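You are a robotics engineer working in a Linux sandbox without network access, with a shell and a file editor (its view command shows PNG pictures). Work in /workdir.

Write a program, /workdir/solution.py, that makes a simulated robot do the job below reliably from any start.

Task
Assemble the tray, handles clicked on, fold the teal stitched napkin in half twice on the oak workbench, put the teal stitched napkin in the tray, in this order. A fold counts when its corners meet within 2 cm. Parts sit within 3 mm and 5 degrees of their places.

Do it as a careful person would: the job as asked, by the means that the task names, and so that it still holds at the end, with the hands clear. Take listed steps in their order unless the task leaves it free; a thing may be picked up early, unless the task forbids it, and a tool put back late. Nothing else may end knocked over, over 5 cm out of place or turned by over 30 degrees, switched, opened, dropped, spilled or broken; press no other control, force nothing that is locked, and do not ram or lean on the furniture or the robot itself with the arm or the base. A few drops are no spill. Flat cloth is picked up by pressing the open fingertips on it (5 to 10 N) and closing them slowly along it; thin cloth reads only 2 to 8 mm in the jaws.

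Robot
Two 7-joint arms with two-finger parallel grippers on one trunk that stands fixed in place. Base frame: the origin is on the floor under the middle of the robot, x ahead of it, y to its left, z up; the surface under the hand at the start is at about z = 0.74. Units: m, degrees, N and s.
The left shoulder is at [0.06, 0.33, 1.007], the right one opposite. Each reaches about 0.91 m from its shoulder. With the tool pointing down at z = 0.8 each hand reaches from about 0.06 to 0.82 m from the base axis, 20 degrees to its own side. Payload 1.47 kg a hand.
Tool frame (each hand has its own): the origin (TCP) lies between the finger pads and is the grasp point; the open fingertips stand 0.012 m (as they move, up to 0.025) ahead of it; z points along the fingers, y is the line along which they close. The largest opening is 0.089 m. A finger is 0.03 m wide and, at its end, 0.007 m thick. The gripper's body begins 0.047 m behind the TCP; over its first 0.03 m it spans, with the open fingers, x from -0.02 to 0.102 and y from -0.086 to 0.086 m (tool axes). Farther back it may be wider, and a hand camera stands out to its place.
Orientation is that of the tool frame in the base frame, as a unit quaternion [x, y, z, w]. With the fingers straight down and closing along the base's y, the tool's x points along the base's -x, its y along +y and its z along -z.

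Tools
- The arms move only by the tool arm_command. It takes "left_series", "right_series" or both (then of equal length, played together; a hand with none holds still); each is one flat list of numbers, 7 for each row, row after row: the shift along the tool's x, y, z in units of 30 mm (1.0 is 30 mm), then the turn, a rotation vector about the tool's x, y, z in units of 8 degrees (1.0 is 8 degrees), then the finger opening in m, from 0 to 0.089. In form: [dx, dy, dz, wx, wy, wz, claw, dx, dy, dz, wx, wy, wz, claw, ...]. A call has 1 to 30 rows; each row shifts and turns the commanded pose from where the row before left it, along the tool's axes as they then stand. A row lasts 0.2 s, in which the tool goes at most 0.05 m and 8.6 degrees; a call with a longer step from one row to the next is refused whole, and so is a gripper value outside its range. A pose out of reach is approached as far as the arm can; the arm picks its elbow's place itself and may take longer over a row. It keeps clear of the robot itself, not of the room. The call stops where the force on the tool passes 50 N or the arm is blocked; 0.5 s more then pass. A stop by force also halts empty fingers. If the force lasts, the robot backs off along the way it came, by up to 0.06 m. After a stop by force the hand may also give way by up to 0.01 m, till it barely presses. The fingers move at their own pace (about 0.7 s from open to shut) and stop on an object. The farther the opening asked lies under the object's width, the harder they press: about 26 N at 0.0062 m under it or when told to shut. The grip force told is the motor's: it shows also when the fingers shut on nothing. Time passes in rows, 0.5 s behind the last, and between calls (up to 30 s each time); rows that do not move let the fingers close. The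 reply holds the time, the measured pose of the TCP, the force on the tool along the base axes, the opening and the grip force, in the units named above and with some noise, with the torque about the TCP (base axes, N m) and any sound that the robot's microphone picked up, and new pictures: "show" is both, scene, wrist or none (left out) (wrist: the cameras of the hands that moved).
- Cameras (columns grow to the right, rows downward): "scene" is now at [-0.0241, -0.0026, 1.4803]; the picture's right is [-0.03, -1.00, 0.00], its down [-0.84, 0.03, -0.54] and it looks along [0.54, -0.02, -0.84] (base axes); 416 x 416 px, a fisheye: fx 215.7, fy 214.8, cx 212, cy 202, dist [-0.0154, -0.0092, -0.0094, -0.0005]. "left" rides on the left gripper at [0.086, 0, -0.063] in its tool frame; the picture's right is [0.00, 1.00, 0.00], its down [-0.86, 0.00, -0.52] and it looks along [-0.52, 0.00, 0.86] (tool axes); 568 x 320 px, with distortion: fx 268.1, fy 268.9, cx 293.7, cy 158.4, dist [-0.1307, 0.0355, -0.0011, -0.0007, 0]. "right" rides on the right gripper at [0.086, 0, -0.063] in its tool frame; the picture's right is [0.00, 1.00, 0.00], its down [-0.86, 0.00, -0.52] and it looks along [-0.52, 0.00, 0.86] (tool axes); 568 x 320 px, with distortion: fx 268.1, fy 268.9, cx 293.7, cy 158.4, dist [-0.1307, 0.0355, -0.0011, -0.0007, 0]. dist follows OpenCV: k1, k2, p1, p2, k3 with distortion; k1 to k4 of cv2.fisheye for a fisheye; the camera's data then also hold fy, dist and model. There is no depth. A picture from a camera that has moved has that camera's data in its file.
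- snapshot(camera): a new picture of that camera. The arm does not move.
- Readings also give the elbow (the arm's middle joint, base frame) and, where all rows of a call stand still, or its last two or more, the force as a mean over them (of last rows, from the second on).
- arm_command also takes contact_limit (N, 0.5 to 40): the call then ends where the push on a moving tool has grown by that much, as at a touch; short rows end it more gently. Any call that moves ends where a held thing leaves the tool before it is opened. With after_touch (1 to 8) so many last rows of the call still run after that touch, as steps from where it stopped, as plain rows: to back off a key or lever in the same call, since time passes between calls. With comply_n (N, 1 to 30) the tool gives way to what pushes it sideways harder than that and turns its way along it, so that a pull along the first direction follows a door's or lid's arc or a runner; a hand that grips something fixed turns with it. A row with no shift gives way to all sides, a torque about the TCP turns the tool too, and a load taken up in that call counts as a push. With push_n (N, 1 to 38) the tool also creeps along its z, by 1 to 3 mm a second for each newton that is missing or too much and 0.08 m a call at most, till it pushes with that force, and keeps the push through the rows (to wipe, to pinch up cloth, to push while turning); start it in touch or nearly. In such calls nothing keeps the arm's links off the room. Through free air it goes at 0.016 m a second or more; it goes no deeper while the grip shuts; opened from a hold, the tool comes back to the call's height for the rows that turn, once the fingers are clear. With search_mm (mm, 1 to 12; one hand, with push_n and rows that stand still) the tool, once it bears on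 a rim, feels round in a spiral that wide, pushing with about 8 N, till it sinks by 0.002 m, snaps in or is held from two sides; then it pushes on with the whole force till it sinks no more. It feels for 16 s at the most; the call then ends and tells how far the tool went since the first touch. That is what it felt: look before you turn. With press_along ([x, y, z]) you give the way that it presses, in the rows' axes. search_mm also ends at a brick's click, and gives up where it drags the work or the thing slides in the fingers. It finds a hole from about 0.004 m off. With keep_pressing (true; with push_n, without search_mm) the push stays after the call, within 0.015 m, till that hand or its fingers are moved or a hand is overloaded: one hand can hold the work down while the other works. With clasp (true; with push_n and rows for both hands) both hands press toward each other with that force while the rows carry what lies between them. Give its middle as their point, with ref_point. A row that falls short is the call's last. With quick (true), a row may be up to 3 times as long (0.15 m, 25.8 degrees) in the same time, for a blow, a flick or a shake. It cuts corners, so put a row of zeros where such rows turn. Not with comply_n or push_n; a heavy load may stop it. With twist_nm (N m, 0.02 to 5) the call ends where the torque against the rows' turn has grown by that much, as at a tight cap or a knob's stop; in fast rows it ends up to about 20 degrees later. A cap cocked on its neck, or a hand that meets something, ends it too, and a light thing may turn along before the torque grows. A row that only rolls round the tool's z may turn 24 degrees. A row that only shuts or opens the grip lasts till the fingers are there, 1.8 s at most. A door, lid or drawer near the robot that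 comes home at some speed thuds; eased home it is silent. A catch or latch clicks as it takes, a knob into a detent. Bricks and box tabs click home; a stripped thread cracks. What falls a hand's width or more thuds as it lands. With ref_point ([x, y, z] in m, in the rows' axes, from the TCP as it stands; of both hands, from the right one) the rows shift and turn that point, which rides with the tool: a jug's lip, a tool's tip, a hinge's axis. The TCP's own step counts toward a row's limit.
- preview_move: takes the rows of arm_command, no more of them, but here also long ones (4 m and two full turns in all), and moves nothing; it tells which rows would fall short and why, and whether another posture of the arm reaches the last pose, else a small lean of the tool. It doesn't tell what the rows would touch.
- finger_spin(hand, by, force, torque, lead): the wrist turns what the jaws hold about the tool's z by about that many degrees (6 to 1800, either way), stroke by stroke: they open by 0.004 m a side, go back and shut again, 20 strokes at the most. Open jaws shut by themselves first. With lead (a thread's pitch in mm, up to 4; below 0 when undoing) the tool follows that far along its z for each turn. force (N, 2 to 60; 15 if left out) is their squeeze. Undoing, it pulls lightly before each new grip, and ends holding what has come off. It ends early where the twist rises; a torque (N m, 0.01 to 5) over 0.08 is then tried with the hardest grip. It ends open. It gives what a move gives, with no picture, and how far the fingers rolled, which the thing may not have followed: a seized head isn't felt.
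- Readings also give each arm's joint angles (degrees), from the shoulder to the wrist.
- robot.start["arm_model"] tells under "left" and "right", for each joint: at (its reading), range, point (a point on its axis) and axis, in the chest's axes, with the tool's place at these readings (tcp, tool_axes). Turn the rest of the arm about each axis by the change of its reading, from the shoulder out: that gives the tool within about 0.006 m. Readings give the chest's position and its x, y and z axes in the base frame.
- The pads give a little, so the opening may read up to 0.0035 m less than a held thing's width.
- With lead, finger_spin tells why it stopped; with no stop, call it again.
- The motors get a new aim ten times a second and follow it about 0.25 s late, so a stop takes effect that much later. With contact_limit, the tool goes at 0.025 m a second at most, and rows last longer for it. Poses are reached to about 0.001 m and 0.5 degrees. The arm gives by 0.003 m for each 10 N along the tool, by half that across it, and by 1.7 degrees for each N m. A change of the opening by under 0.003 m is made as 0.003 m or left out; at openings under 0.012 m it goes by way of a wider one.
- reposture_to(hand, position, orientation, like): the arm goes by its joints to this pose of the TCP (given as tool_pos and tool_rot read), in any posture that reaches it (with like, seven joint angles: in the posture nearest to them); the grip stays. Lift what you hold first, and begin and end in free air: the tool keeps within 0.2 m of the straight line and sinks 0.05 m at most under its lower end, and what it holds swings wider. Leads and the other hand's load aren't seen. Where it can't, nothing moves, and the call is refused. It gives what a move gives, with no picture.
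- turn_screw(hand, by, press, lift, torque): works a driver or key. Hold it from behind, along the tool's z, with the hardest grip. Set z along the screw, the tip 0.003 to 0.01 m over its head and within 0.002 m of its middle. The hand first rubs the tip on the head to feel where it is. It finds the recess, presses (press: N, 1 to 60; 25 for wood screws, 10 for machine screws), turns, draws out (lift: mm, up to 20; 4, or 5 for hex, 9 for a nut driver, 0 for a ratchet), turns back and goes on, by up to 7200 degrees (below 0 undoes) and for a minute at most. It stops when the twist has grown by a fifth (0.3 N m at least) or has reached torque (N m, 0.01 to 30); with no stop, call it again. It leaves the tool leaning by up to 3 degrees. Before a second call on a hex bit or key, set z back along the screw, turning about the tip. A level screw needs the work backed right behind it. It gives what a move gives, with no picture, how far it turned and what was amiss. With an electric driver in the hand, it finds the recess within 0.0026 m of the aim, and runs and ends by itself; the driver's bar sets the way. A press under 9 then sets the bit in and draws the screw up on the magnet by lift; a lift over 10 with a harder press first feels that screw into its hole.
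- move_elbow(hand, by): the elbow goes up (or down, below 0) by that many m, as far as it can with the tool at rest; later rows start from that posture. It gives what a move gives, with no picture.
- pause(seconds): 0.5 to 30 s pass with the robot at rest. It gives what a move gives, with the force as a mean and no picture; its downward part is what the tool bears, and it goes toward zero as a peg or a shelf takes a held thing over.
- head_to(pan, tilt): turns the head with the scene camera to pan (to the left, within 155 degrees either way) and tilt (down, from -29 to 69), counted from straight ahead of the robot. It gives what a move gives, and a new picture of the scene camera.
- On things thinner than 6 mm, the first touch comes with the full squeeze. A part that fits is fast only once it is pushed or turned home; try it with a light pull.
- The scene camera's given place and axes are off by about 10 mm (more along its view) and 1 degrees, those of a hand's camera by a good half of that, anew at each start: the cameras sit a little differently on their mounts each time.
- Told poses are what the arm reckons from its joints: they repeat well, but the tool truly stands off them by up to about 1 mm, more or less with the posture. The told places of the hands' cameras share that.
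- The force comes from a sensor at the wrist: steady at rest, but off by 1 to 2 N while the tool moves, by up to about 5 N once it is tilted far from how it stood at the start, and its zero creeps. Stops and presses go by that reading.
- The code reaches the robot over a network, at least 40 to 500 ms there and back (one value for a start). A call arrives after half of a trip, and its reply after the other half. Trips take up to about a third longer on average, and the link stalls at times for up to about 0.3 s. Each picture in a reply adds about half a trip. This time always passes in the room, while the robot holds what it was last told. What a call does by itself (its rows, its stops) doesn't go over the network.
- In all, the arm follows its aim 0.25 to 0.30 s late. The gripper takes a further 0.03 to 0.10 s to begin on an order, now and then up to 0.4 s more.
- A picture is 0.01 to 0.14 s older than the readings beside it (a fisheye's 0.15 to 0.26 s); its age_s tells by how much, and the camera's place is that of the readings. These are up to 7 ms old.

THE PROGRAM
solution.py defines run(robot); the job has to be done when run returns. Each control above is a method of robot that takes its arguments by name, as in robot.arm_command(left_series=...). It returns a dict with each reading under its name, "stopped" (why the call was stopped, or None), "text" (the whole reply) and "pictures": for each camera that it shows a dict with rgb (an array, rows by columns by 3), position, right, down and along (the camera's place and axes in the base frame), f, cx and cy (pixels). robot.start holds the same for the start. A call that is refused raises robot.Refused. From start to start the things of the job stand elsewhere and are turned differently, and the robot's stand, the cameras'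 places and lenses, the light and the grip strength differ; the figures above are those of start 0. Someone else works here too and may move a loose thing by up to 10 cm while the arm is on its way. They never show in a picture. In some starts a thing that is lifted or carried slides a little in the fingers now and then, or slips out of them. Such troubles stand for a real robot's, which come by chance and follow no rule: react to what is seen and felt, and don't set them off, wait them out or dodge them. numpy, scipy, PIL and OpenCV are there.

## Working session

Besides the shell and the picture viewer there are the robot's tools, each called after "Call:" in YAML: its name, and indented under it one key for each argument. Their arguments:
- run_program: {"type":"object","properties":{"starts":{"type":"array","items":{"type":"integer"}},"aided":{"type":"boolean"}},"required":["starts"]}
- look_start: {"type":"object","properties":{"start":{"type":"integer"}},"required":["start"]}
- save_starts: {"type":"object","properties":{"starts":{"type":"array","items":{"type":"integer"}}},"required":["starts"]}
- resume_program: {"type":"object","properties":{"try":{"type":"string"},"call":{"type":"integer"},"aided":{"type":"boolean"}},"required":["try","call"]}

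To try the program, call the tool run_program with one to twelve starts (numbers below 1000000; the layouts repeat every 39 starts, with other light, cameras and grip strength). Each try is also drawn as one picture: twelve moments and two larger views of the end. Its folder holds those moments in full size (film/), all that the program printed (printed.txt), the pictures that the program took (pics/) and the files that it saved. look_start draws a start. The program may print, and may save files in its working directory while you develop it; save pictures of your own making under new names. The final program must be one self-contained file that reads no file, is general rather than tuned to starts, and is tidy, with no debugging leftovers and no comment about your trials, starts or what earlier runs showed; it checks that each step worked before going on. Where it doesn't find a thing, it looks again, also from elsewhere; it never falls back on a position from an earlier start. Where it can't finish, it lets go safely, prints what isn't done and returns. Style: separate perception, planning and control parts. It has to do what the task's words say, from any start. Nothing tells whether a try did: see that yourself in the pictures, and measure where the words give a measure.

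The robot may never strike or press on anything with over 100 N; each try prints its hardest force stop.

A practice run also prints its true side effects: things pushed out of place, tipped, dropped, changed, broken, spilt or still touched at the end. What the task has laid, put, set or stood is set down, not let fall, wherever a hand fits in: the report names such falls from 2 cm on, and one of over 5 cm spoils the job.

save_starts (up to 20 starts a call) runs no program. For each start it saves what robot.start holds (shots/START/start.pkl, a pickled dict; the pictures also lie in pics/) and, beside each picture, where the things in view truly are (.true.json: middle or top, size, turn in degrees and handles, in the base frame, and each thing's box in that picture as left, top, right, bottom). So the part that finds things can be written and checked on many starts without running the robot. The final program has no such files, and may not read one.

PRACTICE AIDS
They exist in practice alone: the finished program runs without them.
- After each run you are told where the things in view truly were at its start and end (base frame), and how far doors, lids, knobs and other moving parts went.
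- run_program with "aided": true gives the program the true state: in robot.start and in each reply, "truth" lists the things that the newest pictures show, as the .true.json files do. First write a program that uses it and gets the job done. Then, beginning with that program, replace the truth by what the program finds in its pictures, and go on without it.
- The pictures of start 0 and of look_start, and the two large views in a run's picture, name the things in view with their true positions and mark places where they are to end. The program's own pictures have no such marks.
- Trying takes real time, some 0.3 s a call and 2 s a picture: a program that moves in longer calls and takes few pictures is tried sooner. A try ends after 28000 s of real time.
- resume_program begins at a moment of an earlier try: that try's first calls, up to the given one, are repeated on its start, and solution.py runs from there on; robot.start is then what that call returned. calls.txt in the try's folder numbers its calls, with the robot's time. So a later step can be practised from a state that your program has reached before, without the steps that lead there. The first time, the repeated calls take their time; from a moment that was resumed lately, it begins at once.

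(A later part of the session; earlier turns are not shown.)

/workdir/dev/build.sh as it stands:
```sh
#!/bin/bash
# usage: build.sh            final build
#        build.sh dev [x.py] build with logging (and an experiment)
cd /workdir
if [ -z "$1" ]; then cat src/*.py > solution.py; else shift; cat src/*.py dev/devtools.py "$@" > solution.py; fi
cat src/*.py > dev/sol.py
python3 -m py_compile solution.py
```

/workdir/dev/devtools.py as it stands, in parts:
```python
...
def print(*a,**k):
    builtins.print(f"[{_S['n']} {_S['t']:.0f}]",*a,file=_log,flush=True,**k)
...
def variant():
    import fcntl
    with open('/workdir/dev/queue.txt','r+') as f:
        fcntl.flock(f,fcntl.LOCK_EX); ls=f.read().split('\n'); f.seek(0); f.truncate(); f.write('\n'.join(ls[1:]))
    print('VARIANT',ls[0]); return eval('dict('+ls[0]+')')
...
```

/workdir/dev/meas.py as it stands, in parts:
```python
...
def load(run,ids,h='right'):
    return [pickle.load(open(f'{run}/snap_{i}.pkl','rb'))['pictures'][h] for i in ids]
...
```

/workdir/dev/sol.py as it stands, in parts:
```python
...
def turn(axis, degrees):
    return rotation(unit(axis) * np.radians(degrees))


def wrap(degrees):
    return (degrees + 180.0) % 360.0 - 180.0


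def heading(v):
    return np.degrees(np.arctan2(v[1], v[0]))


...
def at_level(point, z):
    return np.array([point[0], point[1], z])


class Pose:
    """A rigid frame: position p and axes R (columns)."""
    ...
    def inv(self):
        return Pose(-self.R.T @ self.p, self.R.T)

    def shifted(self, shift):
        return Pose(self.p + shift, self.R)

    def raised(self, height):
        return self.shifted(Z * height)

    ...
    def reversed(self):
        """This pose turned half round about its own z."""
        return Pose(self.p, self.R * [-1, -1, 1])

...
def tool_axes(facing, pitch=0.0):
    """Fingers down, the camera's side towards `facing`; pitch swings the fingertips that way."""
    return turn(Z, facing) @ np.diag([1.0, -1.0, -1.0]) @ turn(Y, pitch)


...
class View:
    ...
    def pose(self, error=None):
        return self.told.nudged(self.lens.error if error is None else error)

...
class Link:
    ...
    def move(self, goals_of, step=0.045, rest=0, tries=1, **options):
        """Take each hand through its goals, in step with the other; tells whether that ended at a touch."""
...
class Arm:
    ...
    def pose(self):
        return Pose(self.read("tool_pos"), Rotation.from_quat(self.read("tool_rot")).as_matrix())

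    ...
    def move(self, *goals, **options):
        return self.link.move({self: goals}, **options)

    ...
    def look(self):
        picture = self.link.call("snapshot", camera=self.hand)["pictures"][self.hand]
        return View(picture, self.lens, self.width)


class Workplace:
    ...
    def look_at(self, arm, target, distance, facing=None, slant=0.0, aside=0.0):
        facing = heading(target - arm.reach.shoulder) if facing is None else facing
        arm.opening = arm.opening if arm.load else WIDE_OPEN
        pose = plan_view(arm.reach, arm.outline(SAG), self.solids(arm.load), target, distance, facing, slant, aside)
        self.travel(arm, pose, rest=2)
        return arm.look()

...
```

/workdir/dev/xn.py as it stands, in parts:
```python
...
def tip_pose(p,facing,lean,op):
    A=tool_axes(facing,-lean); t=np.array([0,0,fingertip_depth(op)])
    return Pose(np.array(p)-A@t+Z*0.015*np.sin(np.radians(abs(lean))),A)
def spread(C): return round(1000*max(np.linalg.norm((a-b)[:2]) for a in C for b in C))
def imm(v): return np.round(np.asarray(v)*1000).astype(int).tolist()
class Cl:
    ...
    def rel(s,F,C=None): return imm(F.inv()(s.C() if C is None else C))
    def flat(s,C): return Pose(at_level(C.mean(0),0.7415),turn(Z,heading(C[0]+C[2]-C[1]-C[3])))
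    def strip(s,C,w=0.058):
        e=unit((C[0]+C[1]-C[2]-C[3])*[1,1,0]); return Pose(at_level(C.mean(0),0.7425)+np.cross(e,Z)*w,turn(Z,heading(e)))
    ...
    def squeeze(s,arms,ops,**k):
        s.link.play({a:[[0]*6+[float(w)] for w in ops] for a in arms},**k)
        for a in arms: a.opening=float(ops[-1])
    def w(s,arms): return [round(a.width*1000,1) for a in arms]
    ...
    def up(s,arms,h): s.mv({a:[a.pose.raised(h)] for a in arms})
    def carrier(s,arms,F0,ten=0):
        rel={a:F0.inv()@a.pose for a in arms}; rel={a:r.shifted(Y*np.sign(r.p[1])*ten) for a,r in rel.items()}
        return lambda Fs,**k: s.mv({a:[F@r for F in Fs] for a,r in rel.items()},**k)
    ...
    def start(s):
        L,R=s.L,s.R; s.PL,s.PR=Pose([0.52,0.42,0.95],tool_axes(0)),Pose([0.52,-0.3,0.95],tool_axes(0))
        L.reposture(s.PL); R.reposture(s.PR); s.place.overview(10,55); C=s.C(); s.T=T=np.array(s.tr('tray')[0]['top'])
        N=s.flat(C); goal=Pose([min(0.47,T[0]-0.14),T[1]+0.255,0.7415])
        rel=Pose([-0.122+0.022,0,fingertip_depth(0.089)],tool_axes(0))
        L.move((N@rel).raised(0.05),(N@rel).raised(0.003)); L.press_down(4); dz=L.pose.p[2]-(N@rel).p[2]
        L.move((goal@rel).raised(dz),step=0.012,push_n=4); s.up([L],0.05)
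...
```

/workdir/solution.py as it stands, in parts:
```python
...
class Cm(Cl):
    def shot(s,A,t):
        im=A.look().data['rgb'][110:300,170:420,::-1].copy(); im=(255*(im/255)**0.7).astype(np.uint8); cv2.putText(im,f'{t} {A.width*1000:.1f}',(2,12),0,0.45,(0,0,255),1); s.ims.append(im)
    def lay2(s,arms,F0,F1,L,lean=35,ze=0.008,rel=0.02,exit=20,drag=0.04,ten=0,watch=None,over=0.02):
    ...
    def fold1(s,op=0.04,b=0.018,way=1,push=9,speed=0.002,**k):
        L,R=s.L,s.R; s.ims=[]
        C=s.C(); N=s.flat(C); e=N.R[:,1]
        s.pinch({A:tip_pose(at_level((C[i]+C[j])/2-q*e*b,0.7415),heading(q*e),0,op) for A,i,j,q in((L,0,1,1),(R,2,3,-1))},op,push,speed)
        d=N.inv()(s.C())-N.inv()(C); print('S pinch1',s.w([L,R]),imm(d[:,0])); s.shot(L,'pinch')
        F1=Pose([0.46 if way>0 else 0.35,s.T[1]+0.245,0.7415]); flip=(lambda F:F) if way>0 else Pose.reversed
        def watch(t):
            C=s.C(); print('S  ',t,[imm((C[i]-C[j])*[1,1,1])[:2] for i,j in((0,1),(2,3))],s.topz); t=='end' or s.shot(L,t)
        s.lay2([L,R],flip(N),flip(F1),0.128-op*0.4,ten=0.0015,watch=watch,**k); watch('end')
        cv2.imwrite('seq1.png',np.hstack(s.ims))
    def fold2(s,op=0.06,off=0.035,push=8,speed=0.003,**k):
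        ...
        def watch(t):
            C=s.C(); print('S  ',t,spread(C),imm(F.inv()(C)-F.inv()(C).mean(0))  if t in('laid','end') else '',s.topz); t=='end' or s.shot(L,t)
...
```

Call:
run_program:
  starts: [11,12,13,22,33,4,0,2]
  aided: true

```text
start 11: the program ran to its end; ended at 93 s after 50 calls; force stops 0; side effects: none; picture: runs/041_start11/film.png
truly, at the start (base frame, m): notched tray side middle [0.638, -0.12, 0.767], turned 0.0 degrees; plain tray side middle [0.638, -0.166, 0.763], turned 0.0 degrees; notched tray side middle [0.638, -0.212, 0.767], turned 0.0 degrees; plain tray side middle [0.638, -0.258, 0.763], turned 0.0 degrees; brass handle middle [0.76, -0.385, 0.744], turned 28.0 degrees; brass handle middle [0.546, -0.341, 0.75], turned -95.0 degrees; teal stitched napkin middle [0.658, 0.313, 0.741], its own corners [[0.801, 0.205, 0.741], [0.768, 0.447, 0.742], [0.523, 0.416, 0.741], [0.556, 0.175, 0.743]], 100% lying open; oak workbench top [0.648, -0.29, 0.74], turned -90.0 degrees; tray top [0.638, 0.025, 0.754], turned -90.0 degrees; napkin tray middle [0.638, 0.025, 0.75], turned -90.0 degrees
truly, at the end (base frame, m): notched tray side middle [0.638, -0.12, 0.767], turned 0.0 degrees; plain tray side middle [0.638, -0.166, 0.763], turned 0.0 degrees; notched tray side middle [0.638, -0.212, 0.767], turned 0.0 degrees; plain tray side middle [0.638, -0.258, 0.763], turned 0.0 degrees; brass handle middle [0.546, -0.341, 0.75], turned -95.0 degrees; teal stitched napkin middle [0.419, 0.237, 0.752], its own corners [[0.393, 0.177, 0.741], [0.375, 0.207, 0.741], [0.374, 0.223, 0.741], [0.389, 0.174, 0.747]], 19% lying open; oak workbench top [0.648, -0.29, 0.74], turned -90.0 degrees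; tray top [0.638, 0.025, 0.754], turned -90.0 degrees; tray parts board middle [0.638, -0.11, 0.751], turned -90.0 degrees; napkin tray middle [0.638, 0.025, 0.75], turned -90.0 degrees

start 12: the program ran to its end; ended at 57 s after 25 calls; force stops 0; side effects: none; picture: runs/041_start12/film.png
truly, at the start (base frame, m): notched tray side middle [0.688, -0.27, 0.767], turned 0.0 degrees; plain tray side middle [0.688, -0.316, 0.763], turned 0.0 degrees; notched tray side middle [0.688, -0.362, 0.767], turned 0.0 degrees; plain tray side middle [0.688, -0.408, 0.763], turned 0.0 degrees; brass handle middle [0.745, -0.5, 0.75], turned -105.0 degrees; brass handle middle [0.567, -0.49, 0.748], turned 24.0 degrees; teal stitched napkin middle [0.642, 0.208, 0.741], its own corners [[0.715, 0.045, 0.741], [0.803, 0.273, 0.742], [0.574, 0.364, 0.741], [0.486, 0.137, 0.743]], 100% lying open; oak workbench top [0.698, -0.44, 0.74], turned -90.0 degrees; tray top [0.688, -0.125, 0.754], turned -90.0 degrees
truly, at the end (base frame, m): notched tray side middle [0.688, -0.27, 0.767], turned 0.0 degrees; plain tray side middle [0.688, -0.316, 0.763], turned 0.0 degrees; notched tray side middle [0.688, -0.362, 0.767], turned 0.0 degrees; brass handle middle [0.567, -0.49, 0.748], turned 24.0 degrees; teal stitched napkin middle [0.394, 0.124, 0.742], its own corners [[0.458, -0.002, 0.742], [0.455, 0.243, 0.743], [0.448, 0.245, 0.741], [0.452, 0.001, 0.741]], 49% lying open; tray top [0.688, -0.125, 0.754], turned -90.0 degrees; tray parts board middle [0.688, -0.26, 0.751], turned -90.0 degrees; napkin tray middle [0.688, -0.125, 0.75], turned -90.0 degrees

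start 13: the program ran to its end; ended at 66 s after 25 calls; force stops 0; side effects: none; picture: runs/041_start13/film.png
truly, at the start (base frame, m): notched tray side middle [0.588, -0.22, 0.767], turned 0.0 degrees; plain tray side middle [0.588, -0.266, 0.763], turned 0.0 degrees; notched tray side middle [0.588, -0.312, 0.767], turned 0.0 degrees; plain tray side middle [0.588, -0.358, 0.763], turned 0.0 degrees; brass handle middle [0.758, -0.283, 0.744], turned -58.0 degrees; brass handle middle [0.502, -0.395, 0.75], turned -167.0 degrees; teal stitched napkin middle [0.577, 0.235, 0.741], its own corners [[0.739, 0.159, 0.741], [0.658, 0.389, 0.742], [0.424, 0.31, 0.741], [0.505, 0.079, 0.743]], 100% lying open; oak workbench top [0.598, -0.39, 0.74], turned -90.0 degrees; tray top [0.588, -0.075, 0.754], turned -90.0 degrees; napkin tray middle [0.588, -0.075, 0.75], turned -90.0 degrees
truly, at the end (base frame, m): notched tray side middle [0.588, -0.22, 0.767], turned 0.0 degrees; plain tray side middle [0.588, -0.266, 0.763], turned 0.0 degrees; notched tray side middle [0.588, -0.312, 0.767], turned 0.0 degrees; plain tray side middle [0.588, -0.358, 0.763], turned 0.0 degrees; brass handle middle [0.758, -0.283, 0.744], turned -58.0 degrees; brass handle middle [0.502, -0.395, 0.75], turned -167.0 degrees; teal stitched napkin middle [0.388, 0.174, 0.741], its own corners [[0.448, 0.049, 0.742], [0.447, 0.294, 0.743], [0.445, 0.295, 0.741], [0.448, 0.051, 0.741]], 52% lying open; oak workbench top [0.598, -0.39, 0.74], turned -90.0 degrees; tray top [0.588, -0.075, 0.754], turned -90.0 degrees; tray parts board middle [0.588, -0.21, 0.751], turned -90.0 degrees; napkin tray middle [0.588, -0.075, 0.75], turned -90.0 degrees

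start 22: the program ran to its end; ended at 98 s after 39 calls; force stops 0; side effects: none; picture: runs/041_start22/film.png
truly, at the start (base frame, m): notched tray side middle [0.588, -0.32, 0.767], turned 0.0 degrees; plain tray side middle [0.588, -0.366, 0.763], turned 0.0 degrees; notched tray side middle [0.588, -0.412, 0.767], turned 0.0 degrees; plain tray side middle [0.588, -0.458, 0.763], turned 0.0 degrees; brass handle middle [0.666, -0.487, 0.75], turned -1.0 degrees; brass handle middle [0.491, -0.508, 0.75], turned -82.0 degrees; teal stitched napkin middle [0.551, 0.112, 0.741], its own corners [[0.685, -0.008, 0.741], [0.673, 0.236, 0.742], [0.426, 0.227, 0.741], [0.438, -0.017, 0.743]], 100% lying open; oak workbench top [0.598, -0.49, 0.74], turned -90.0 degrees; tray top [0.588, -0.175, 0.754], turned -90.0 degrees; napkin tray middle [0.588, -0.175, 0.75], turned -90.0 degrees; tray parts board middle [0.588, -0.31, 0.751], turned -90.0 degrees
truly, at the end (base frame, m): notched tray side middle [0.588, -0.32, 0.767], turned 0.0 degrees; plain tray side middle [0.588, -0.366, 0.763], turned 0.0 degrees; notched tray side middle [0.588, -0.412, 0.767], turned 0.0 degrees; plain tray side middle [0.588, -0.458, 0.763], turned 0.0 degrees; brass handle middle [0.491, -0.508, 0.75], turned -82.0 degrees; teal stitched napkin middle [0.413, 0.113, 0.752], its own corners [[0.364, 0.06, 0.741], [0.378, 0.059, 0.741], [0.364, 0.065, 0.741], [0.358, 0.073, 0.742]], 20% lying open; oak workbench top [0.598, -0.49, 0.74], turned -90.0 degrees; tray top [0.588, -0.175, 0.754], turned -90.0 degrees; tray parts board middle [0.588, -0.31, 0.751], turned -90.0 degrees; napkin tray middle [0.588, -0.175, 0.75], turned -90.0 degrees

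start 33: the program ran to its end; ended at 98 s after 49 calls; force stops 0; side effects: nt napkin is still touched; picture: runs/041_start33/film.png
truly, at the start (base frame, m): notched tray side middle [0.638, -0.17, 0.767], turned 0.0 degrees; plain tray side middle [0.638, -0.216, 0.763], turned 0.0 degrees; notched tray side middle [0.638, -0.262, 0.767], turned 0.0 degrees; plain tray side middle [0.638, -0.308, 0.763], turned 0.0 degrees; brass handle middle [0.688, -0.238, 0.764], turned -4.0 degrees; brass handle middle [0.568, -0.393, 0.75], turned -41.0 degrees; teal stitched napkin middle [0.648, 0.294, 0.741], its own corners [[0.814, 0.229, 0.741], [0.718, 0.453, 0.742], [0.49, 0.358, 0.741], [0.586, 0.134, 0.743]], 100% lying open; oak workbench top [0.648, -0.34, 0.74], turned -90.0 degrees; tray top [0.638, -0.025, 0.754], turned -90.0 degrees; tray parts board middle [0.638, -0.16, 0.751], turned -90.0 degrees; napkin tray middle [0.638, -0.025, 0.75], turned -90.0 degrees
truly, at the end (base frame, m): notched tray side middle [0.638, -0.17, 0.767], turned 0.0 degrees; plain tray side middle [0.638, -0.216, 0.763], turned 0.0 degrees; notched tray side middle [0.638, -0.262, 0.767], turned 0.0 degrees; plain tray side middle [0.638, -0.308, 0.763], turned 0.0 degrees; brass handle middle [0.568, -0.393, 0.75], turned -41.0 degrees; teal stitched napkin middle [0.408, 0.231, 0.753], its own corners [[0.363, 0.162, 0.741], [0.394, 0.163, 0.741], [0.379, 0.166, 0.741], [0.365, 0.161, 0.743]], 21% lying open; oak workbench top [0.648, -0.34, 0.74], turned -90.0 degrees; tray top [0.638, -0.025, 0.754], turned -90.0 degrees; tray parts board middle [0.638, -0.16, 0.751], turned -90.0 degrees; napkin tray middle [0.638, -0.025, 0.75], turned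 -90.0 degrees

start 4: the program ran to its end; ended at 104 s after 49 calls; force stops 0; side effects: nt napkin is still touched; picture: runs/041_start4/film.png
truly, at the start (base frame, m): notched tray side middle [0.588, -0.17, 0.767], turned 0.0 degrees; plain tray side middle [0.588, -0.216, 0.763], turned 0.0 degrees; notched tray side middle [0.588, -0.262, 0.767], turned 0.0 degrees; plain tray side middle [0.588, -0.308, 0.763], turned 0.0 degrees; brass handle middle [0.62, -0.43, 0.747], turned 50.0 degrees; brass handle middle [0.529, -0.4, 0.75], turned -177.0 degrees; teal stitched napkin middle [0.567, 0.287, 0.741], its own corners [[0.732, 0.219, 0.741], [0.64, 0.445, 0.742], [0.41, 0.354, 0.741], [0.503, 0.128, 0.743]], 100% lying open; oak workbench top [0.598, -0.34, 0.74], turned -90.0 degrees; tray top [0.588, -0.025, 0.754], turned -90.0 degrees; tray parts board middle [0.588, -0.16, 0.751], turned -90.0 degrees; napkin tray middle [0.588, -0.025, 0.75], turned -90.0 degrees
truly, at the end (base frame, m): notched tray side middle [0.588, -0.17, 0.767], turned 0.0 degrees; plain tray side middle [0.588, -0.216, 0.763], turned 0.0 degrees; notched tray side middle [0.588, -0.262, 0.767], turned 0.0 degrees; plain tray side middle [0.588, -0.308, 0.763], turned 0.0 degrees; brass handle middle [0.62, -0.43, 0.747], turned 50.0 degrees; brass handle middle [0.529, -0.4, 0.75], turned -177.0 degrees; teal stitched napkin middle [0.392, 0.213, 0.753], its own corners [[0.356, 0.152, 0.743], [0.339, 0.16, 0.743], [0.334, 0.165, 0.741], [0.357, 0.16, 0.745]], 20% lying open; oak workbench top [0.598, -0.34, 0.74], turned -90.0 degrees; tray top [0.588, -0.025, 0.754], turned -90.0 degrees; tray parts board middle [0.588, -0.16, 0.751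], turned -90.0 degrees; napkin tray middle [0.588, -0.025, 0.75], turned -90.0 degrees

start 0: the program ran to its end; ended at 57 s after 26 calls; force stops 0; side effects: none; picture: runs/041_start0/film.png
truly, at the start (base frame, m): notched tray side middle [0.588, -0.17, 0.767], turned 0.0 degrees; plain tray side middle [0.588, -0.216, 0.763], turned 0.0 degrees; notched tray side middle [0.588, -0.262, 0.767], turned 0.0 degrees; plain tray side middle [0.588, -0.308, 0.763], turned 0.0 degrees; brass handle middle [0.738, -0.337, 0.744], turned -130.0 degrees; brass handle middle [0.463, -0.348, 0.748], turned -152.0 degrees; teal stitched napkin middle [0.542, 0.271, 0.741], its own corners [[0.634, 0.118, 0.741], [0.694, 0.354, 0.742], [0.456, 0.418, 0.741], [0.395, 0.182, 0.743]], 100% lying open; oak workbench top [0.598, -0.34, 0.74], turned -90.0 degrees; tray top [0.588, -0.025, 0.754], turned -90.0 degrees; tray parts board middle [0.588, -0.16, 0.751], turned -90.0 degrees; napkin tray middle [0.588, -0.025, 0.75], turned -90.0 degrees
truly, at the end (base frame, m): notched tray side middle [0.588, -0.17, 0.767], turned 0.0 degrees; plain tray side middle [0.588, -0.216, 0.763], turned 0.0 degrees; notched tray side middle [0.588, -0.262, 0.767], turned 0.0 degrees; plain tray side middle [0.588, -0.308, 0.763], turned 0.0 degrees; brass handle middle [0.463, -0.348, 0.748], turned -152.0 degrees; teal stitched napkin middle [0.399, 0.223, 0.741], its own corners [[0.453, 0.092, 0.741], [0.464, 0.336, 0.743], [0.453, 0.35, 0.741], [0.464, 0.106, 0.741]], 55% lying open; oak workbench top [0.598, -0.34, 0.74], turned -90.0 degrees; tray top [0.588, -0.025, 0.754], turned -90.0 degrees; tray parts board middle [0.588, -0.16, 0.751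], turned -90.0 degrees; napkin tray middle [0.588, -0.025, 0.75], turned -90.0 degrees

start 2: the program ran to its end; ended at 56 s after 25 calls; force stops 0; side effects: none; picture: runs/041_start2/film.png
truly, at the start (base frame, m): notched tray side middle [0.638, -0.27, 0.767], turned 0.0 degrees; plain tray side middle [0.638, -0.316, 0.763], turned 0.0 degrees; notched tray side middle [0.638, -0.362, 0.767], turned 0.0 degrees; plain tray side middle [0.638, -0.408, 0.763], turned 0.0 degrees; brass handle middle [0.73, -0.445, 0.75], turned 35.0 degrees; brass handle middle [0.558, -0.462, 0.75], turned 84.0 degrees; teal stitched napkin middle [0.661, 0.178, 0.741], its own corners [[0.826, 0.109, 0.741], [0.735, 0.335, 0.742], [0.505, 0.246, 0.741], [0.596, 0.019, 0.743]], 100% lying open; oak workbench top [0.648, -0.44, 0.74], turned -90.0 degrees; tray top [0.638, -0.125, 0.754], turned -90.0 degrees; napkin tray middle [0.638, -0.125, 0.75], turned -90.0 degrees
truly, at the end (base frame, m): notched tray side middle [0.638, -0.27, 0.767], turned 0.0 degrees; plain tray side middle [0.638, -0.316, 0.763], turned 0.0 degrees; notched tray side middle [0.638, -0.362, 0.767], turned 0.0 degrees; plain tray side middle [0.638, -0.408, 0.763], turned 0.0 degrees; brass handle middle [0.558, -0.462, 0.75], turned 84.0 degrees; teal stitched napkin middle [0.389, 0.126, 0.741], its own corners [[0.45, 0.0, 0.742], [0.447, 0.244, 0.742], [0.444, 0.249, 0.741], [0.453, 0.005, 0.741]], 53% lying open; tray top [0.638, -0.125, 0.754], turned -90.0 degrees; tray parts board middle [0.638, -0.26, 0.751], turned -90.0 degrees; napkin tray middle [0.638, -0.125, 0.75], turned -90.0 degrees
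```

```bash
cd /workdir; cat > dev/sq.sh <<'E'
#!/bin/bash
# sq.sh run name : print results and stack the sequence pictures
for d in runs/$1_start*; do echo "== ${d##*_}"; grep -hE "\] (S |R |VARIANT|RESULT|CRASH)" $d/log.txt | sed 's/^\[[0-9 ]*\] //; s/, /,/g; s/^S *//; s/VARIANT//; s/dict//g' | cut -c1-200; done
python3 - <<P
import cv2,glob,numpy as np
ims=[]
for f in sorted(glob.glob('runs/$1_start*/${2:-seq1}.png')):
    im=cv2.imread(f); cv2.putText(im,f.split('start')[1].split('/')[0],(2,im.shape[0]-5),0,0.6,(0,255,255),2); ims.append(im)
if ims:
    W=max(i.shape[1] for i in ims); cv2.imwrite('v.png',np.vstack([np.pad(i,((0,0),(0,W-i.shape[1]),(0,0))) for i in ims]))
P
E
chmod +x dev/sq.sh; dev/sq.sh 041 seq1
```

```text
== start0
 a=(op=0.04,way=-1,exit=50,lean=35),b=(op=0.06,exit=50)
pinch1 [2.3,2.0] [-17,23,-21,21]
hang [[-13,-115,-116],[0,-130,-109],[-3,128,-108],[5,113,-121]] [2.3,2.0]
laid [[11,-14],[-12,-14]] 24
open [[11,-14],[-11,-14]] 20
short
out [[11,-14],[-11,-14]] 9
short
end [[11,-14],[-11,-14]] 9
CRASH Traceback (most recent call last):
== start11
 a=(op=0.06,way=1,exit=50,lean=25),b=(op=0.06,exit=50)
pinch1 [2.9,3.2] [-28,31,-29,30]
hang [[12,122,-94],[-3,121,-102],[12,-120,-99],[-1,-120,-102]] [2.9,2.9]
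laid [[17,2],[7,2]] 24
open [[18,3],[7,2]] 25
short
out [[18,3],[7,2]] 25
end [[18,3],[7,2]] 25
pinch2 [3.2] [-27,-36,30,37]
hang [[-2,59,-113],[0,72,-93],[-5,54,-101],[-14,59,-95]] [2.9]
short
laid 35 [[8,5,-2],[16,11,-2],[-12,-11,-2],[-13,-5,5]] 111
short
open 51  39
short
out 51  39
short
end 51 [[12,8,-2],[28,9,-2],[-18,-10,-2],[-21,-6,5]] 39
== start12
 a=(op=0.04,way=-1,exit=0,lean=35),b=(op=0.08,exit=0)
pinch1 [2.6,3.2] [-17,22,-17,23]
hang [[-4,-123,-110],[-3,-117,-112],[-2,121,-114],[2,118,-111]] [2.6,2.9]
laid [[7,-1],[6,-3]] 18
open [[7,-2],[6,-3]] 17
out [[7,-2],[6,-3]] 13
short
end [[7,-2],[6,-3]] 13
CRASH Traceback (most recent call last):
== start13
 a=(op=0.06,way=-1,exit=50,lean=35),b=(op=0.06,exit=50)
pinch1 [2.4,2.1] [-27,30,-29,33]
hang [[0,-123,-102],[7,-121,-102],[-7,121,-105],[-2,121,-103]] [2.1,2.1]
laid [[3,-1],[0,-2]] 32
open [[2,-1],[0,-2]] 29
out [[2,-1],[0,-2]] 9
short
end [[2,-1],[0,-2]] 9
CRASH Traceback (most recent call last):
== start2
 a=(op=0.06,way=-1,exit=0,lean=35),b=(op=0.08,exit=0)
pinch1 [2.1,6.3] [-27,30,-26,29]
hang [[-2,-124,-102],[8,-127,-101],[-8,120,-107],[-5,114,-112]] [2.1,6.3]
laid [[3,-5],[-3,-5]] 30
open [[3,-5],[-4,-5]] 29
out [[3,-5],[-3,-5]] 10
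short
end [[3,-5],[-3,-5]] 10
CRASH Traceback (most recent call last):
== start22
 a=(op=0.06,way=1,exit=0,lean=25),b=(op=0.08,exit=0)
pinch1 [6.3,5.7] [-28,35,-25,28]
hang [[-1,122,-102],[-7,129,-94],[3,-120,-106],[-2,-113,-108]] [6.3,5.3]
laid [[-3,-6],[4,-6]] 34
open [[-4,-6],[5,-7]] 30
out [[-4,-6],[5,-6]] 9
end [[-4,-6],[5,-6]] 9
pinch2 [5.3] [-46,-52,47,51]
hang [[-10,54,-90],[0,69,-84],[-13,66,-90],[-15,67,-81]] [4.8]
laid 22 [[-2,-13,0],[3,1,0],[-7,3,0],[5,8,1]] 40
open 23  42
short
out 26  41
end 24 [[-5,-12,0],[1,2,0],[-4,2,0],[9,8,1]] 41
== start33
 a=(op=0.04,way=1,exit=0,lean=25),b=(op=0.08,exit=0)
pinch1 [2.9,5.2] [-16,21,-17,19]
hang [[15,127,-103],[-8,122,-107],[4,-115,-115],[0,-115,-114]] [2.9,2.0]
laid [[6,4],[1,3]] 17
open [[7,3],[2,3]] 18
out [[7,3],[2,3]] 17
end [[7,3],[2,3]] 17
pinch2 [6.1] [-48,-51,41,43]
hang [[-9,50,-93],[3,57,-90],[-7,64,-85],[-13,57,-88]] [5.5]
short
laid 31 [[-2,-19,-1],[1,-3,-1],[1,12,-1],[-1,10,2]] 61
short
open 32  47
short
out 32  45
short
end 31 [[0,-19,-1],[3,-4,-1],[-1,12,-1],[-2,10,2]] 44
== start4
 a=(op=0.04,way=1,exit=50,lean=25),b=(op=0.06,exit=50)
pinch1 [2.9,2.9] [-16,21,-19,24]
hang [[-11,123,-109],[-13,127,-104],[8,-120,-113],[2,-115,-111]] [2.9,2.5]
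laid [[-1,-1],[0,-2]] 20
open [[0,-3],[1,-4]] 15
out [[0,-3],[1,-4]] 14
end [[0,-3],[1,-4]] 14
pinch2 [6.5] [-32,-33,28,29]
hang [[-2,90,-92],[10,87,-92],[-1,74,-104],[-4,70,-94]] [3.2]
short
laid 26 [[1,7,0],[6,12,-2],[-8,-9,0],[1,-11,2]] 62
short
open 26  49
short
out 26  47
short
end 26 [[1,7,0],[6,12,-2],[-7,-9,0],[0,-11,2]] 47
```

View /workdir/v.png

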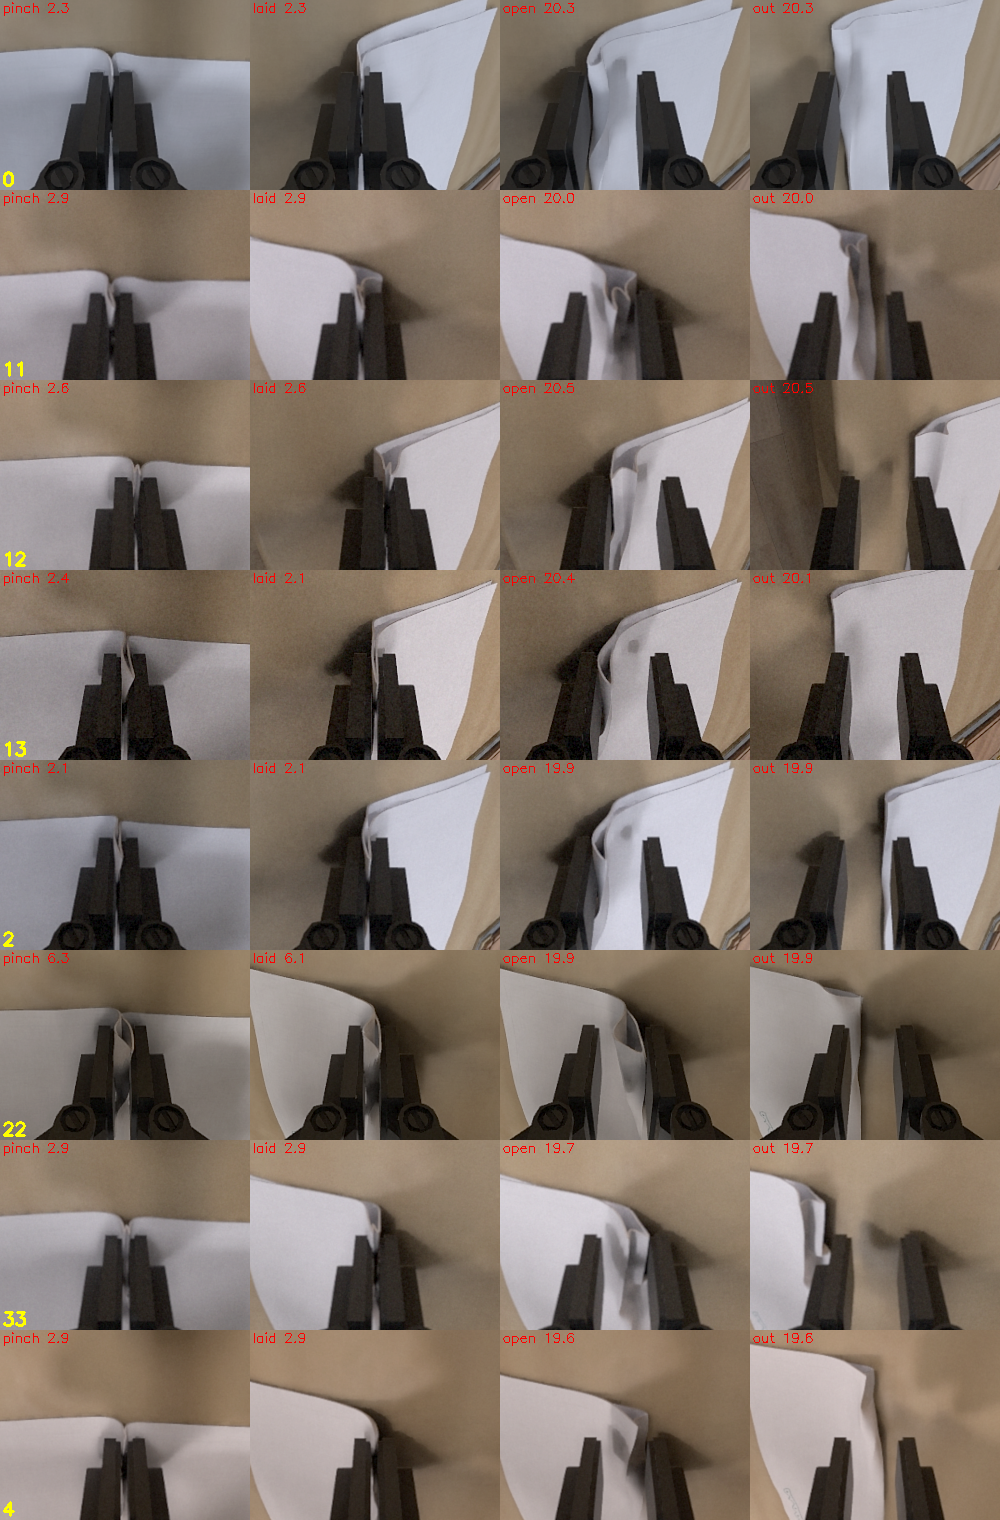

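```bash
cd /workdir; tail -22 runs/041_start13/log.txt | cut -c1-230 | grep -v "^  "; echo; grep -A14 "S pinch2" runs/041_start4/log.txt | cut -c1-200; python3 -c "
import pickle;m=pickle.load(open('shots/0/start.pkl','rb'))['arm_model']['left'];print(m['range'],m['point'])"
```

```text
[25 66] ODD {'left hand out of reach, approached as far as the arm can': 'row 1 (row 1: joint 1, 5 at its end (1 is at the shoulder); short by 0.019 m and 1.0 degrees)'} {}
[25 66] CRASH Traceback (most recent call last):
<run_path>.FellShort: the arm fell short of a pose

[25 66] END

[28 82] S pinch2 [6.5] [-32, -33, 28, 29]
[29 86]   . arm_c  l[383.5,132.6,883.6] F[0.2,0.4,-0.2] w3.2 J[-51,-49,75,139,52,69,173] 
[29 86] S hang [[-2, 90, -92], [10, 87, -92], [-1, 74, -104], [-4, 70, -94]] [3.2]
[30 90]   . arm_c  l[383.6,239.8,806.9] F[-1.1,0.6,0.1] w3.2 J[-80,-72,81,151,86,94,175] 
[30 90] ODD {'left hand out of reach, approached as far as the arm can': 'row 17 (row 17: joint 7 at its end (1 is at the shoulder); short by 0.001 m and 7.0 degrees)'} {}
[31 91]   . arm_c  l[383.2,240.1,807.3] F[-0.9,0.6,0.0] w3.2 J[-82,-83,80,152,90,104,176] 
[31 91] ODD {'left hand out of reach, approached as far as the arm can': 'row 1 (row 1: joint 7 at its end (1 is at the shoulder); short by 0.001 m and 7.0 degrees)'} {}
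[32 92]   . arm_c  l[375.0,246.8,802.8] F[-0.9,0.6,0.0] w3.2 J[-82,-83,80,153,90,104,174] 
[33 93]   . arm_c  l[374.5,246.5,801.6] F[-1.0,0.6,0.2] w3.2 J[-82,-86,80,153,92,107,175] 
[33 93] ODD {'left hand out of reach, approached as far as the arm can': 'row 1 (row 1: joint 7 at its end (1 is at the shoulder); short by 0.001 m and 6.0 degrees)'} {}
[34 94]   . arm_c  l[373.7,246.5,800.4] F[-1.1,0.6,0.1] w3.2 J[-82,-86,81,153,92,107,175] 
[34 94] ODD {'left hand out of reach, approached as far as the arm can': 'row 1 (row 1: joint 7 at its end (1 is at the shoulder); short by 0.002 m and 7.0 degrees)'} {}
[34 94] S short
[34 94] S   laid 26 [[1, 7, 0], [6, 12, -2], [-8, -9, 0], [1, -11, 2]] 62
[36 95]   . arm_c  l[373.7,247.8,800.3] F[-0.9,0.6,0.1] w19.9 J[-83,-86,81,153,92,107,175] 
[[-175.0, 175.0], [-116.0, 118.0], [-175.0, 175.0], [-3.0, 181.0], [-175.0, 175.0], [-95.0, 178.0], [-175.0, 175.0]] [[0.06, 0.33, 0.0], [0.06, 0.33, 0.0], [0.0735, 0.4521, 0.266], [0.1213, 0.4315, 0.273], [0.4254, 0.2602, 0.2344], [0.4254, 0.2602, 0.2344], [0.4881, 0.2169, 0.1375]]
```

```bash
cd /workdir; cat > dev/xm.py <<'E'
class Cm(Cl):
    def shot(s,A,t):
        im=A.look().data['rgb'][110:300,190:400,::-1].copy(); im=(255*(im/255)**0.7).astype(np.uint8); cv2.putText(im,f'{t} {A.width*1000:.1f}',(2,12),0,0.45,(0,0,255),1); s.ims.append(im)
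    def top(s,A,t,c,h=0.2):
        A.opening=0.089; A.move(A.pose.raised(0.04)); im=s.place.look_at(A,at_level(c,0.74),h,facing=0).data['rgb'][:,100:470,::-1]; im=cv2.resize(im,(220,190),interpolation=cv2.INTER_AREA); cv2.putText(im,t,(2,12),0,0.45,(0,0,255),1); s.ims.append(im)
    def pinch(s,G,op,push=8,speed=0.003,free=0,hi=0.04):
        for a in G: a.opening=op
        s.mv({a:[g.raised(hi),g.raised(0.004)] for a,g in G.items()})
        s.squeeze(G,[op]*5,push_n=push)
        if not free: return s.squeeze(G,list(np.arange(op-speed,0.011,-speed))+[0,0,0],push_n=push)
        s.squeeze(G,list(np.arange(op-speed,free,-speed))+[free]*2,push_n=push); s.up(G,0.003+push*0.0003)
        s.squeeze(G,list(np.arange(free-speed,0.011,-speed))+[0,0,0])
    def lay2(s,arms,F0,F1,L,lean=10,ze=0.008,rel=0.025,exit=0,drag=0.04,ten=0,watch=None,over=0.02):
        mv=s.carrier(arms,F0,ten); at=lambda x,h,l:F1@Pose([x,0,h],turn(Y,l)); watch=watch or (lambda t:None)
        s0=-L-0.02-drag; st=at(s0,L+over,0); up=Z*(L+over)
        mv([F0.shifted(up)]+[Pose(F0.p+t*(st.p-F0.p)*[1,1,0]+up,turn(Z,t*wrap(st.yaw-F0.yaw))@F0.R) for t in(0.25,0.5,0.75)]+[st],step=0.02,rest=3); s.hang=s.rel(st); watch('hang')
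        mv([at(s0+0.005,L+0.004,0),at(s0+0.035,L-0.012,0),at(s0+0.035+0.6*L,0.45*L,lean/2),at(-drag+0.01,0.025,lean),at(-0.008,0.016,lean),at(0,ze,lean)],step=0.015,rest=1); watch('laid')
        for a in arms: a.opening=rel
        e=np.radians(exit); s.squeeze(arms,[rel]*3); mv([at(0.05*np.cos(e),ze+0.05*np.sin(e),lean),at(0.055,0.06,0)],step=0.01)
    def fold1(s,op=0.06,b=0.018,push=8,speed=0.003,free=0,ten=0.0015,**k):
        L,R=s.L,s.R; s.ims=[]
        C=s.C(); N=s.flat(C); e=N.R[:,1]
        s.pinch({A:tip_pose(at_level((C[i]+C[j])/2-q*e*b,0.7415),heading(e),0,op) for A,i,j,q in((L,0,1,1),(R,2,3,-1))},op,push,speed,free)
        d=N.inv()(s.C())-N.inv()(C); w=s.w([L,R]); s.shot(L,'pinch')
        F1=Pose([s.T[0]-0.17,s.T[1]+0.255,0.7415])
        s.lay2([L,R],N,F1,0.128-op*0.4,ten=ten,watch=lambda t:t=='laid' and s.shot(L,t),**k)
        C=s.C(); print('RESULT1',[imm(C[i]-C[j])[:2] for i,j in((0,1),(2,3))],s.topz,'w',w,'in',imm(d[:,0]),'hang',[h[2] for h in s.hang])
    def fold2(s,op=0.06,off=0.02,push=8,speed=0.003,free=0,skew=0,shift=0,**k):
        L,R=s.L,s.R
        C=s.C(); F=s.strip(C); R.move(R.pose.raised(0.03),Pose([0.45,s.T[1]-0.15,0.95],tool_axes(0)))
        if F.R[1,0]<0: F=F.reversed()
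        if s.t['centre'][0]<C[:,0].mean() or F.p[0]<C[:,0].mean(): F=Pose(2*at_level(C.mean(0),F.p[2])-F.p,F.R)
        s.top(L,'one',F.p); F=F@Pose([shift,off,0],turn(Z,skew))
        s.pinch({L:tip_pose(F.p,heading(-F.R[:,1]),0,op)},op,push,speed,free); w=s.w([L]); s.shot(L,'pinch2'); s.F2=F1=F@Pose([0.06,0,0],turn(Z,-skew))
        s.lay2([L],F,F1,0.124-op*0.4,**k); C=s.C(); l=F1.inv()(C); s.top(L,'two',s.t['centre'])
        print('RESULT2',spread(C),imm(l.mean(0)[:2]),imm((l-l.mean(0))[:,:2]),s.topz,'w',w,'hang',[h[2] for h in s.hang])
    def shift(s,op=0.075,ang=0,off=(0.05,-0.04),push=6,speed=0.004,free=0):
        L=s.L; C=s.C(); F=Pose(at_level(C.mean(0),0.744),s.F2.R); l0=F.inv()(C); g=tip_pose(F([*off,0]),heading(-F.R[:,1])+ang,0,op)
        s.pinch({L:g},op,push,speed,free); p=L.pose; w=s.w([L]); L.move(p.raised(0.09),step=0.02,rest=3); h=[q[2] for q in s.rel(Pose(L.pose(Z*0.0245)))]; s.shot(L,'up')
        L.move(p.raised(0.02),p.raised(0.005),step=0.012); s.squeeze([L],[0]*4,push_n=push); s.squeeze([L],np.arange(0.012,op+0.004,speed),push_n=push); s.up([L],0.03)
        C=s.C(); l=F.inv()(C); print('RESULT3',op,ang,off,'->',spread(C),imm(l.mean(0)[:2]),imm((l-l.mean(0))[:,:2]),s.topz,'w',w,'hang',h); s.top(L,'moved',s.t['centre'])
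def experiment(robot):
    K=Cm(robot); v=variant(); K.start(); K.fold1(**v['a']); K.fold2(**v['b']); K.shift(**v['c']); cv2.imwrite('seq1.png',np.hstack(K.ims)); K.shift(**v['c'])
E
python3 - <<'E'
import itertools
L=[]; cs=itertools.cycle(["ang=0,off=(0.05,-0.04)","ang=90,off=(0.04,-0.05)","ang=45,off=(0.045,-0.045)"])
for op,push,free in itertools.product((0.06,0.08,0.045),(3,8),(0,0.02)):
    L.append(f"a=dict(op={op},push={push},free={free}),b=dict(op={max(op,0.06)},push={push},free={free}),c=dict({next(cs)})")
open('/workdir/dev/queue.txt','w').write('\n'.join(L)+'\n')
E
dev/build.sh dev dev/xn.py dev/xm.py
```

```text
(no output)
```

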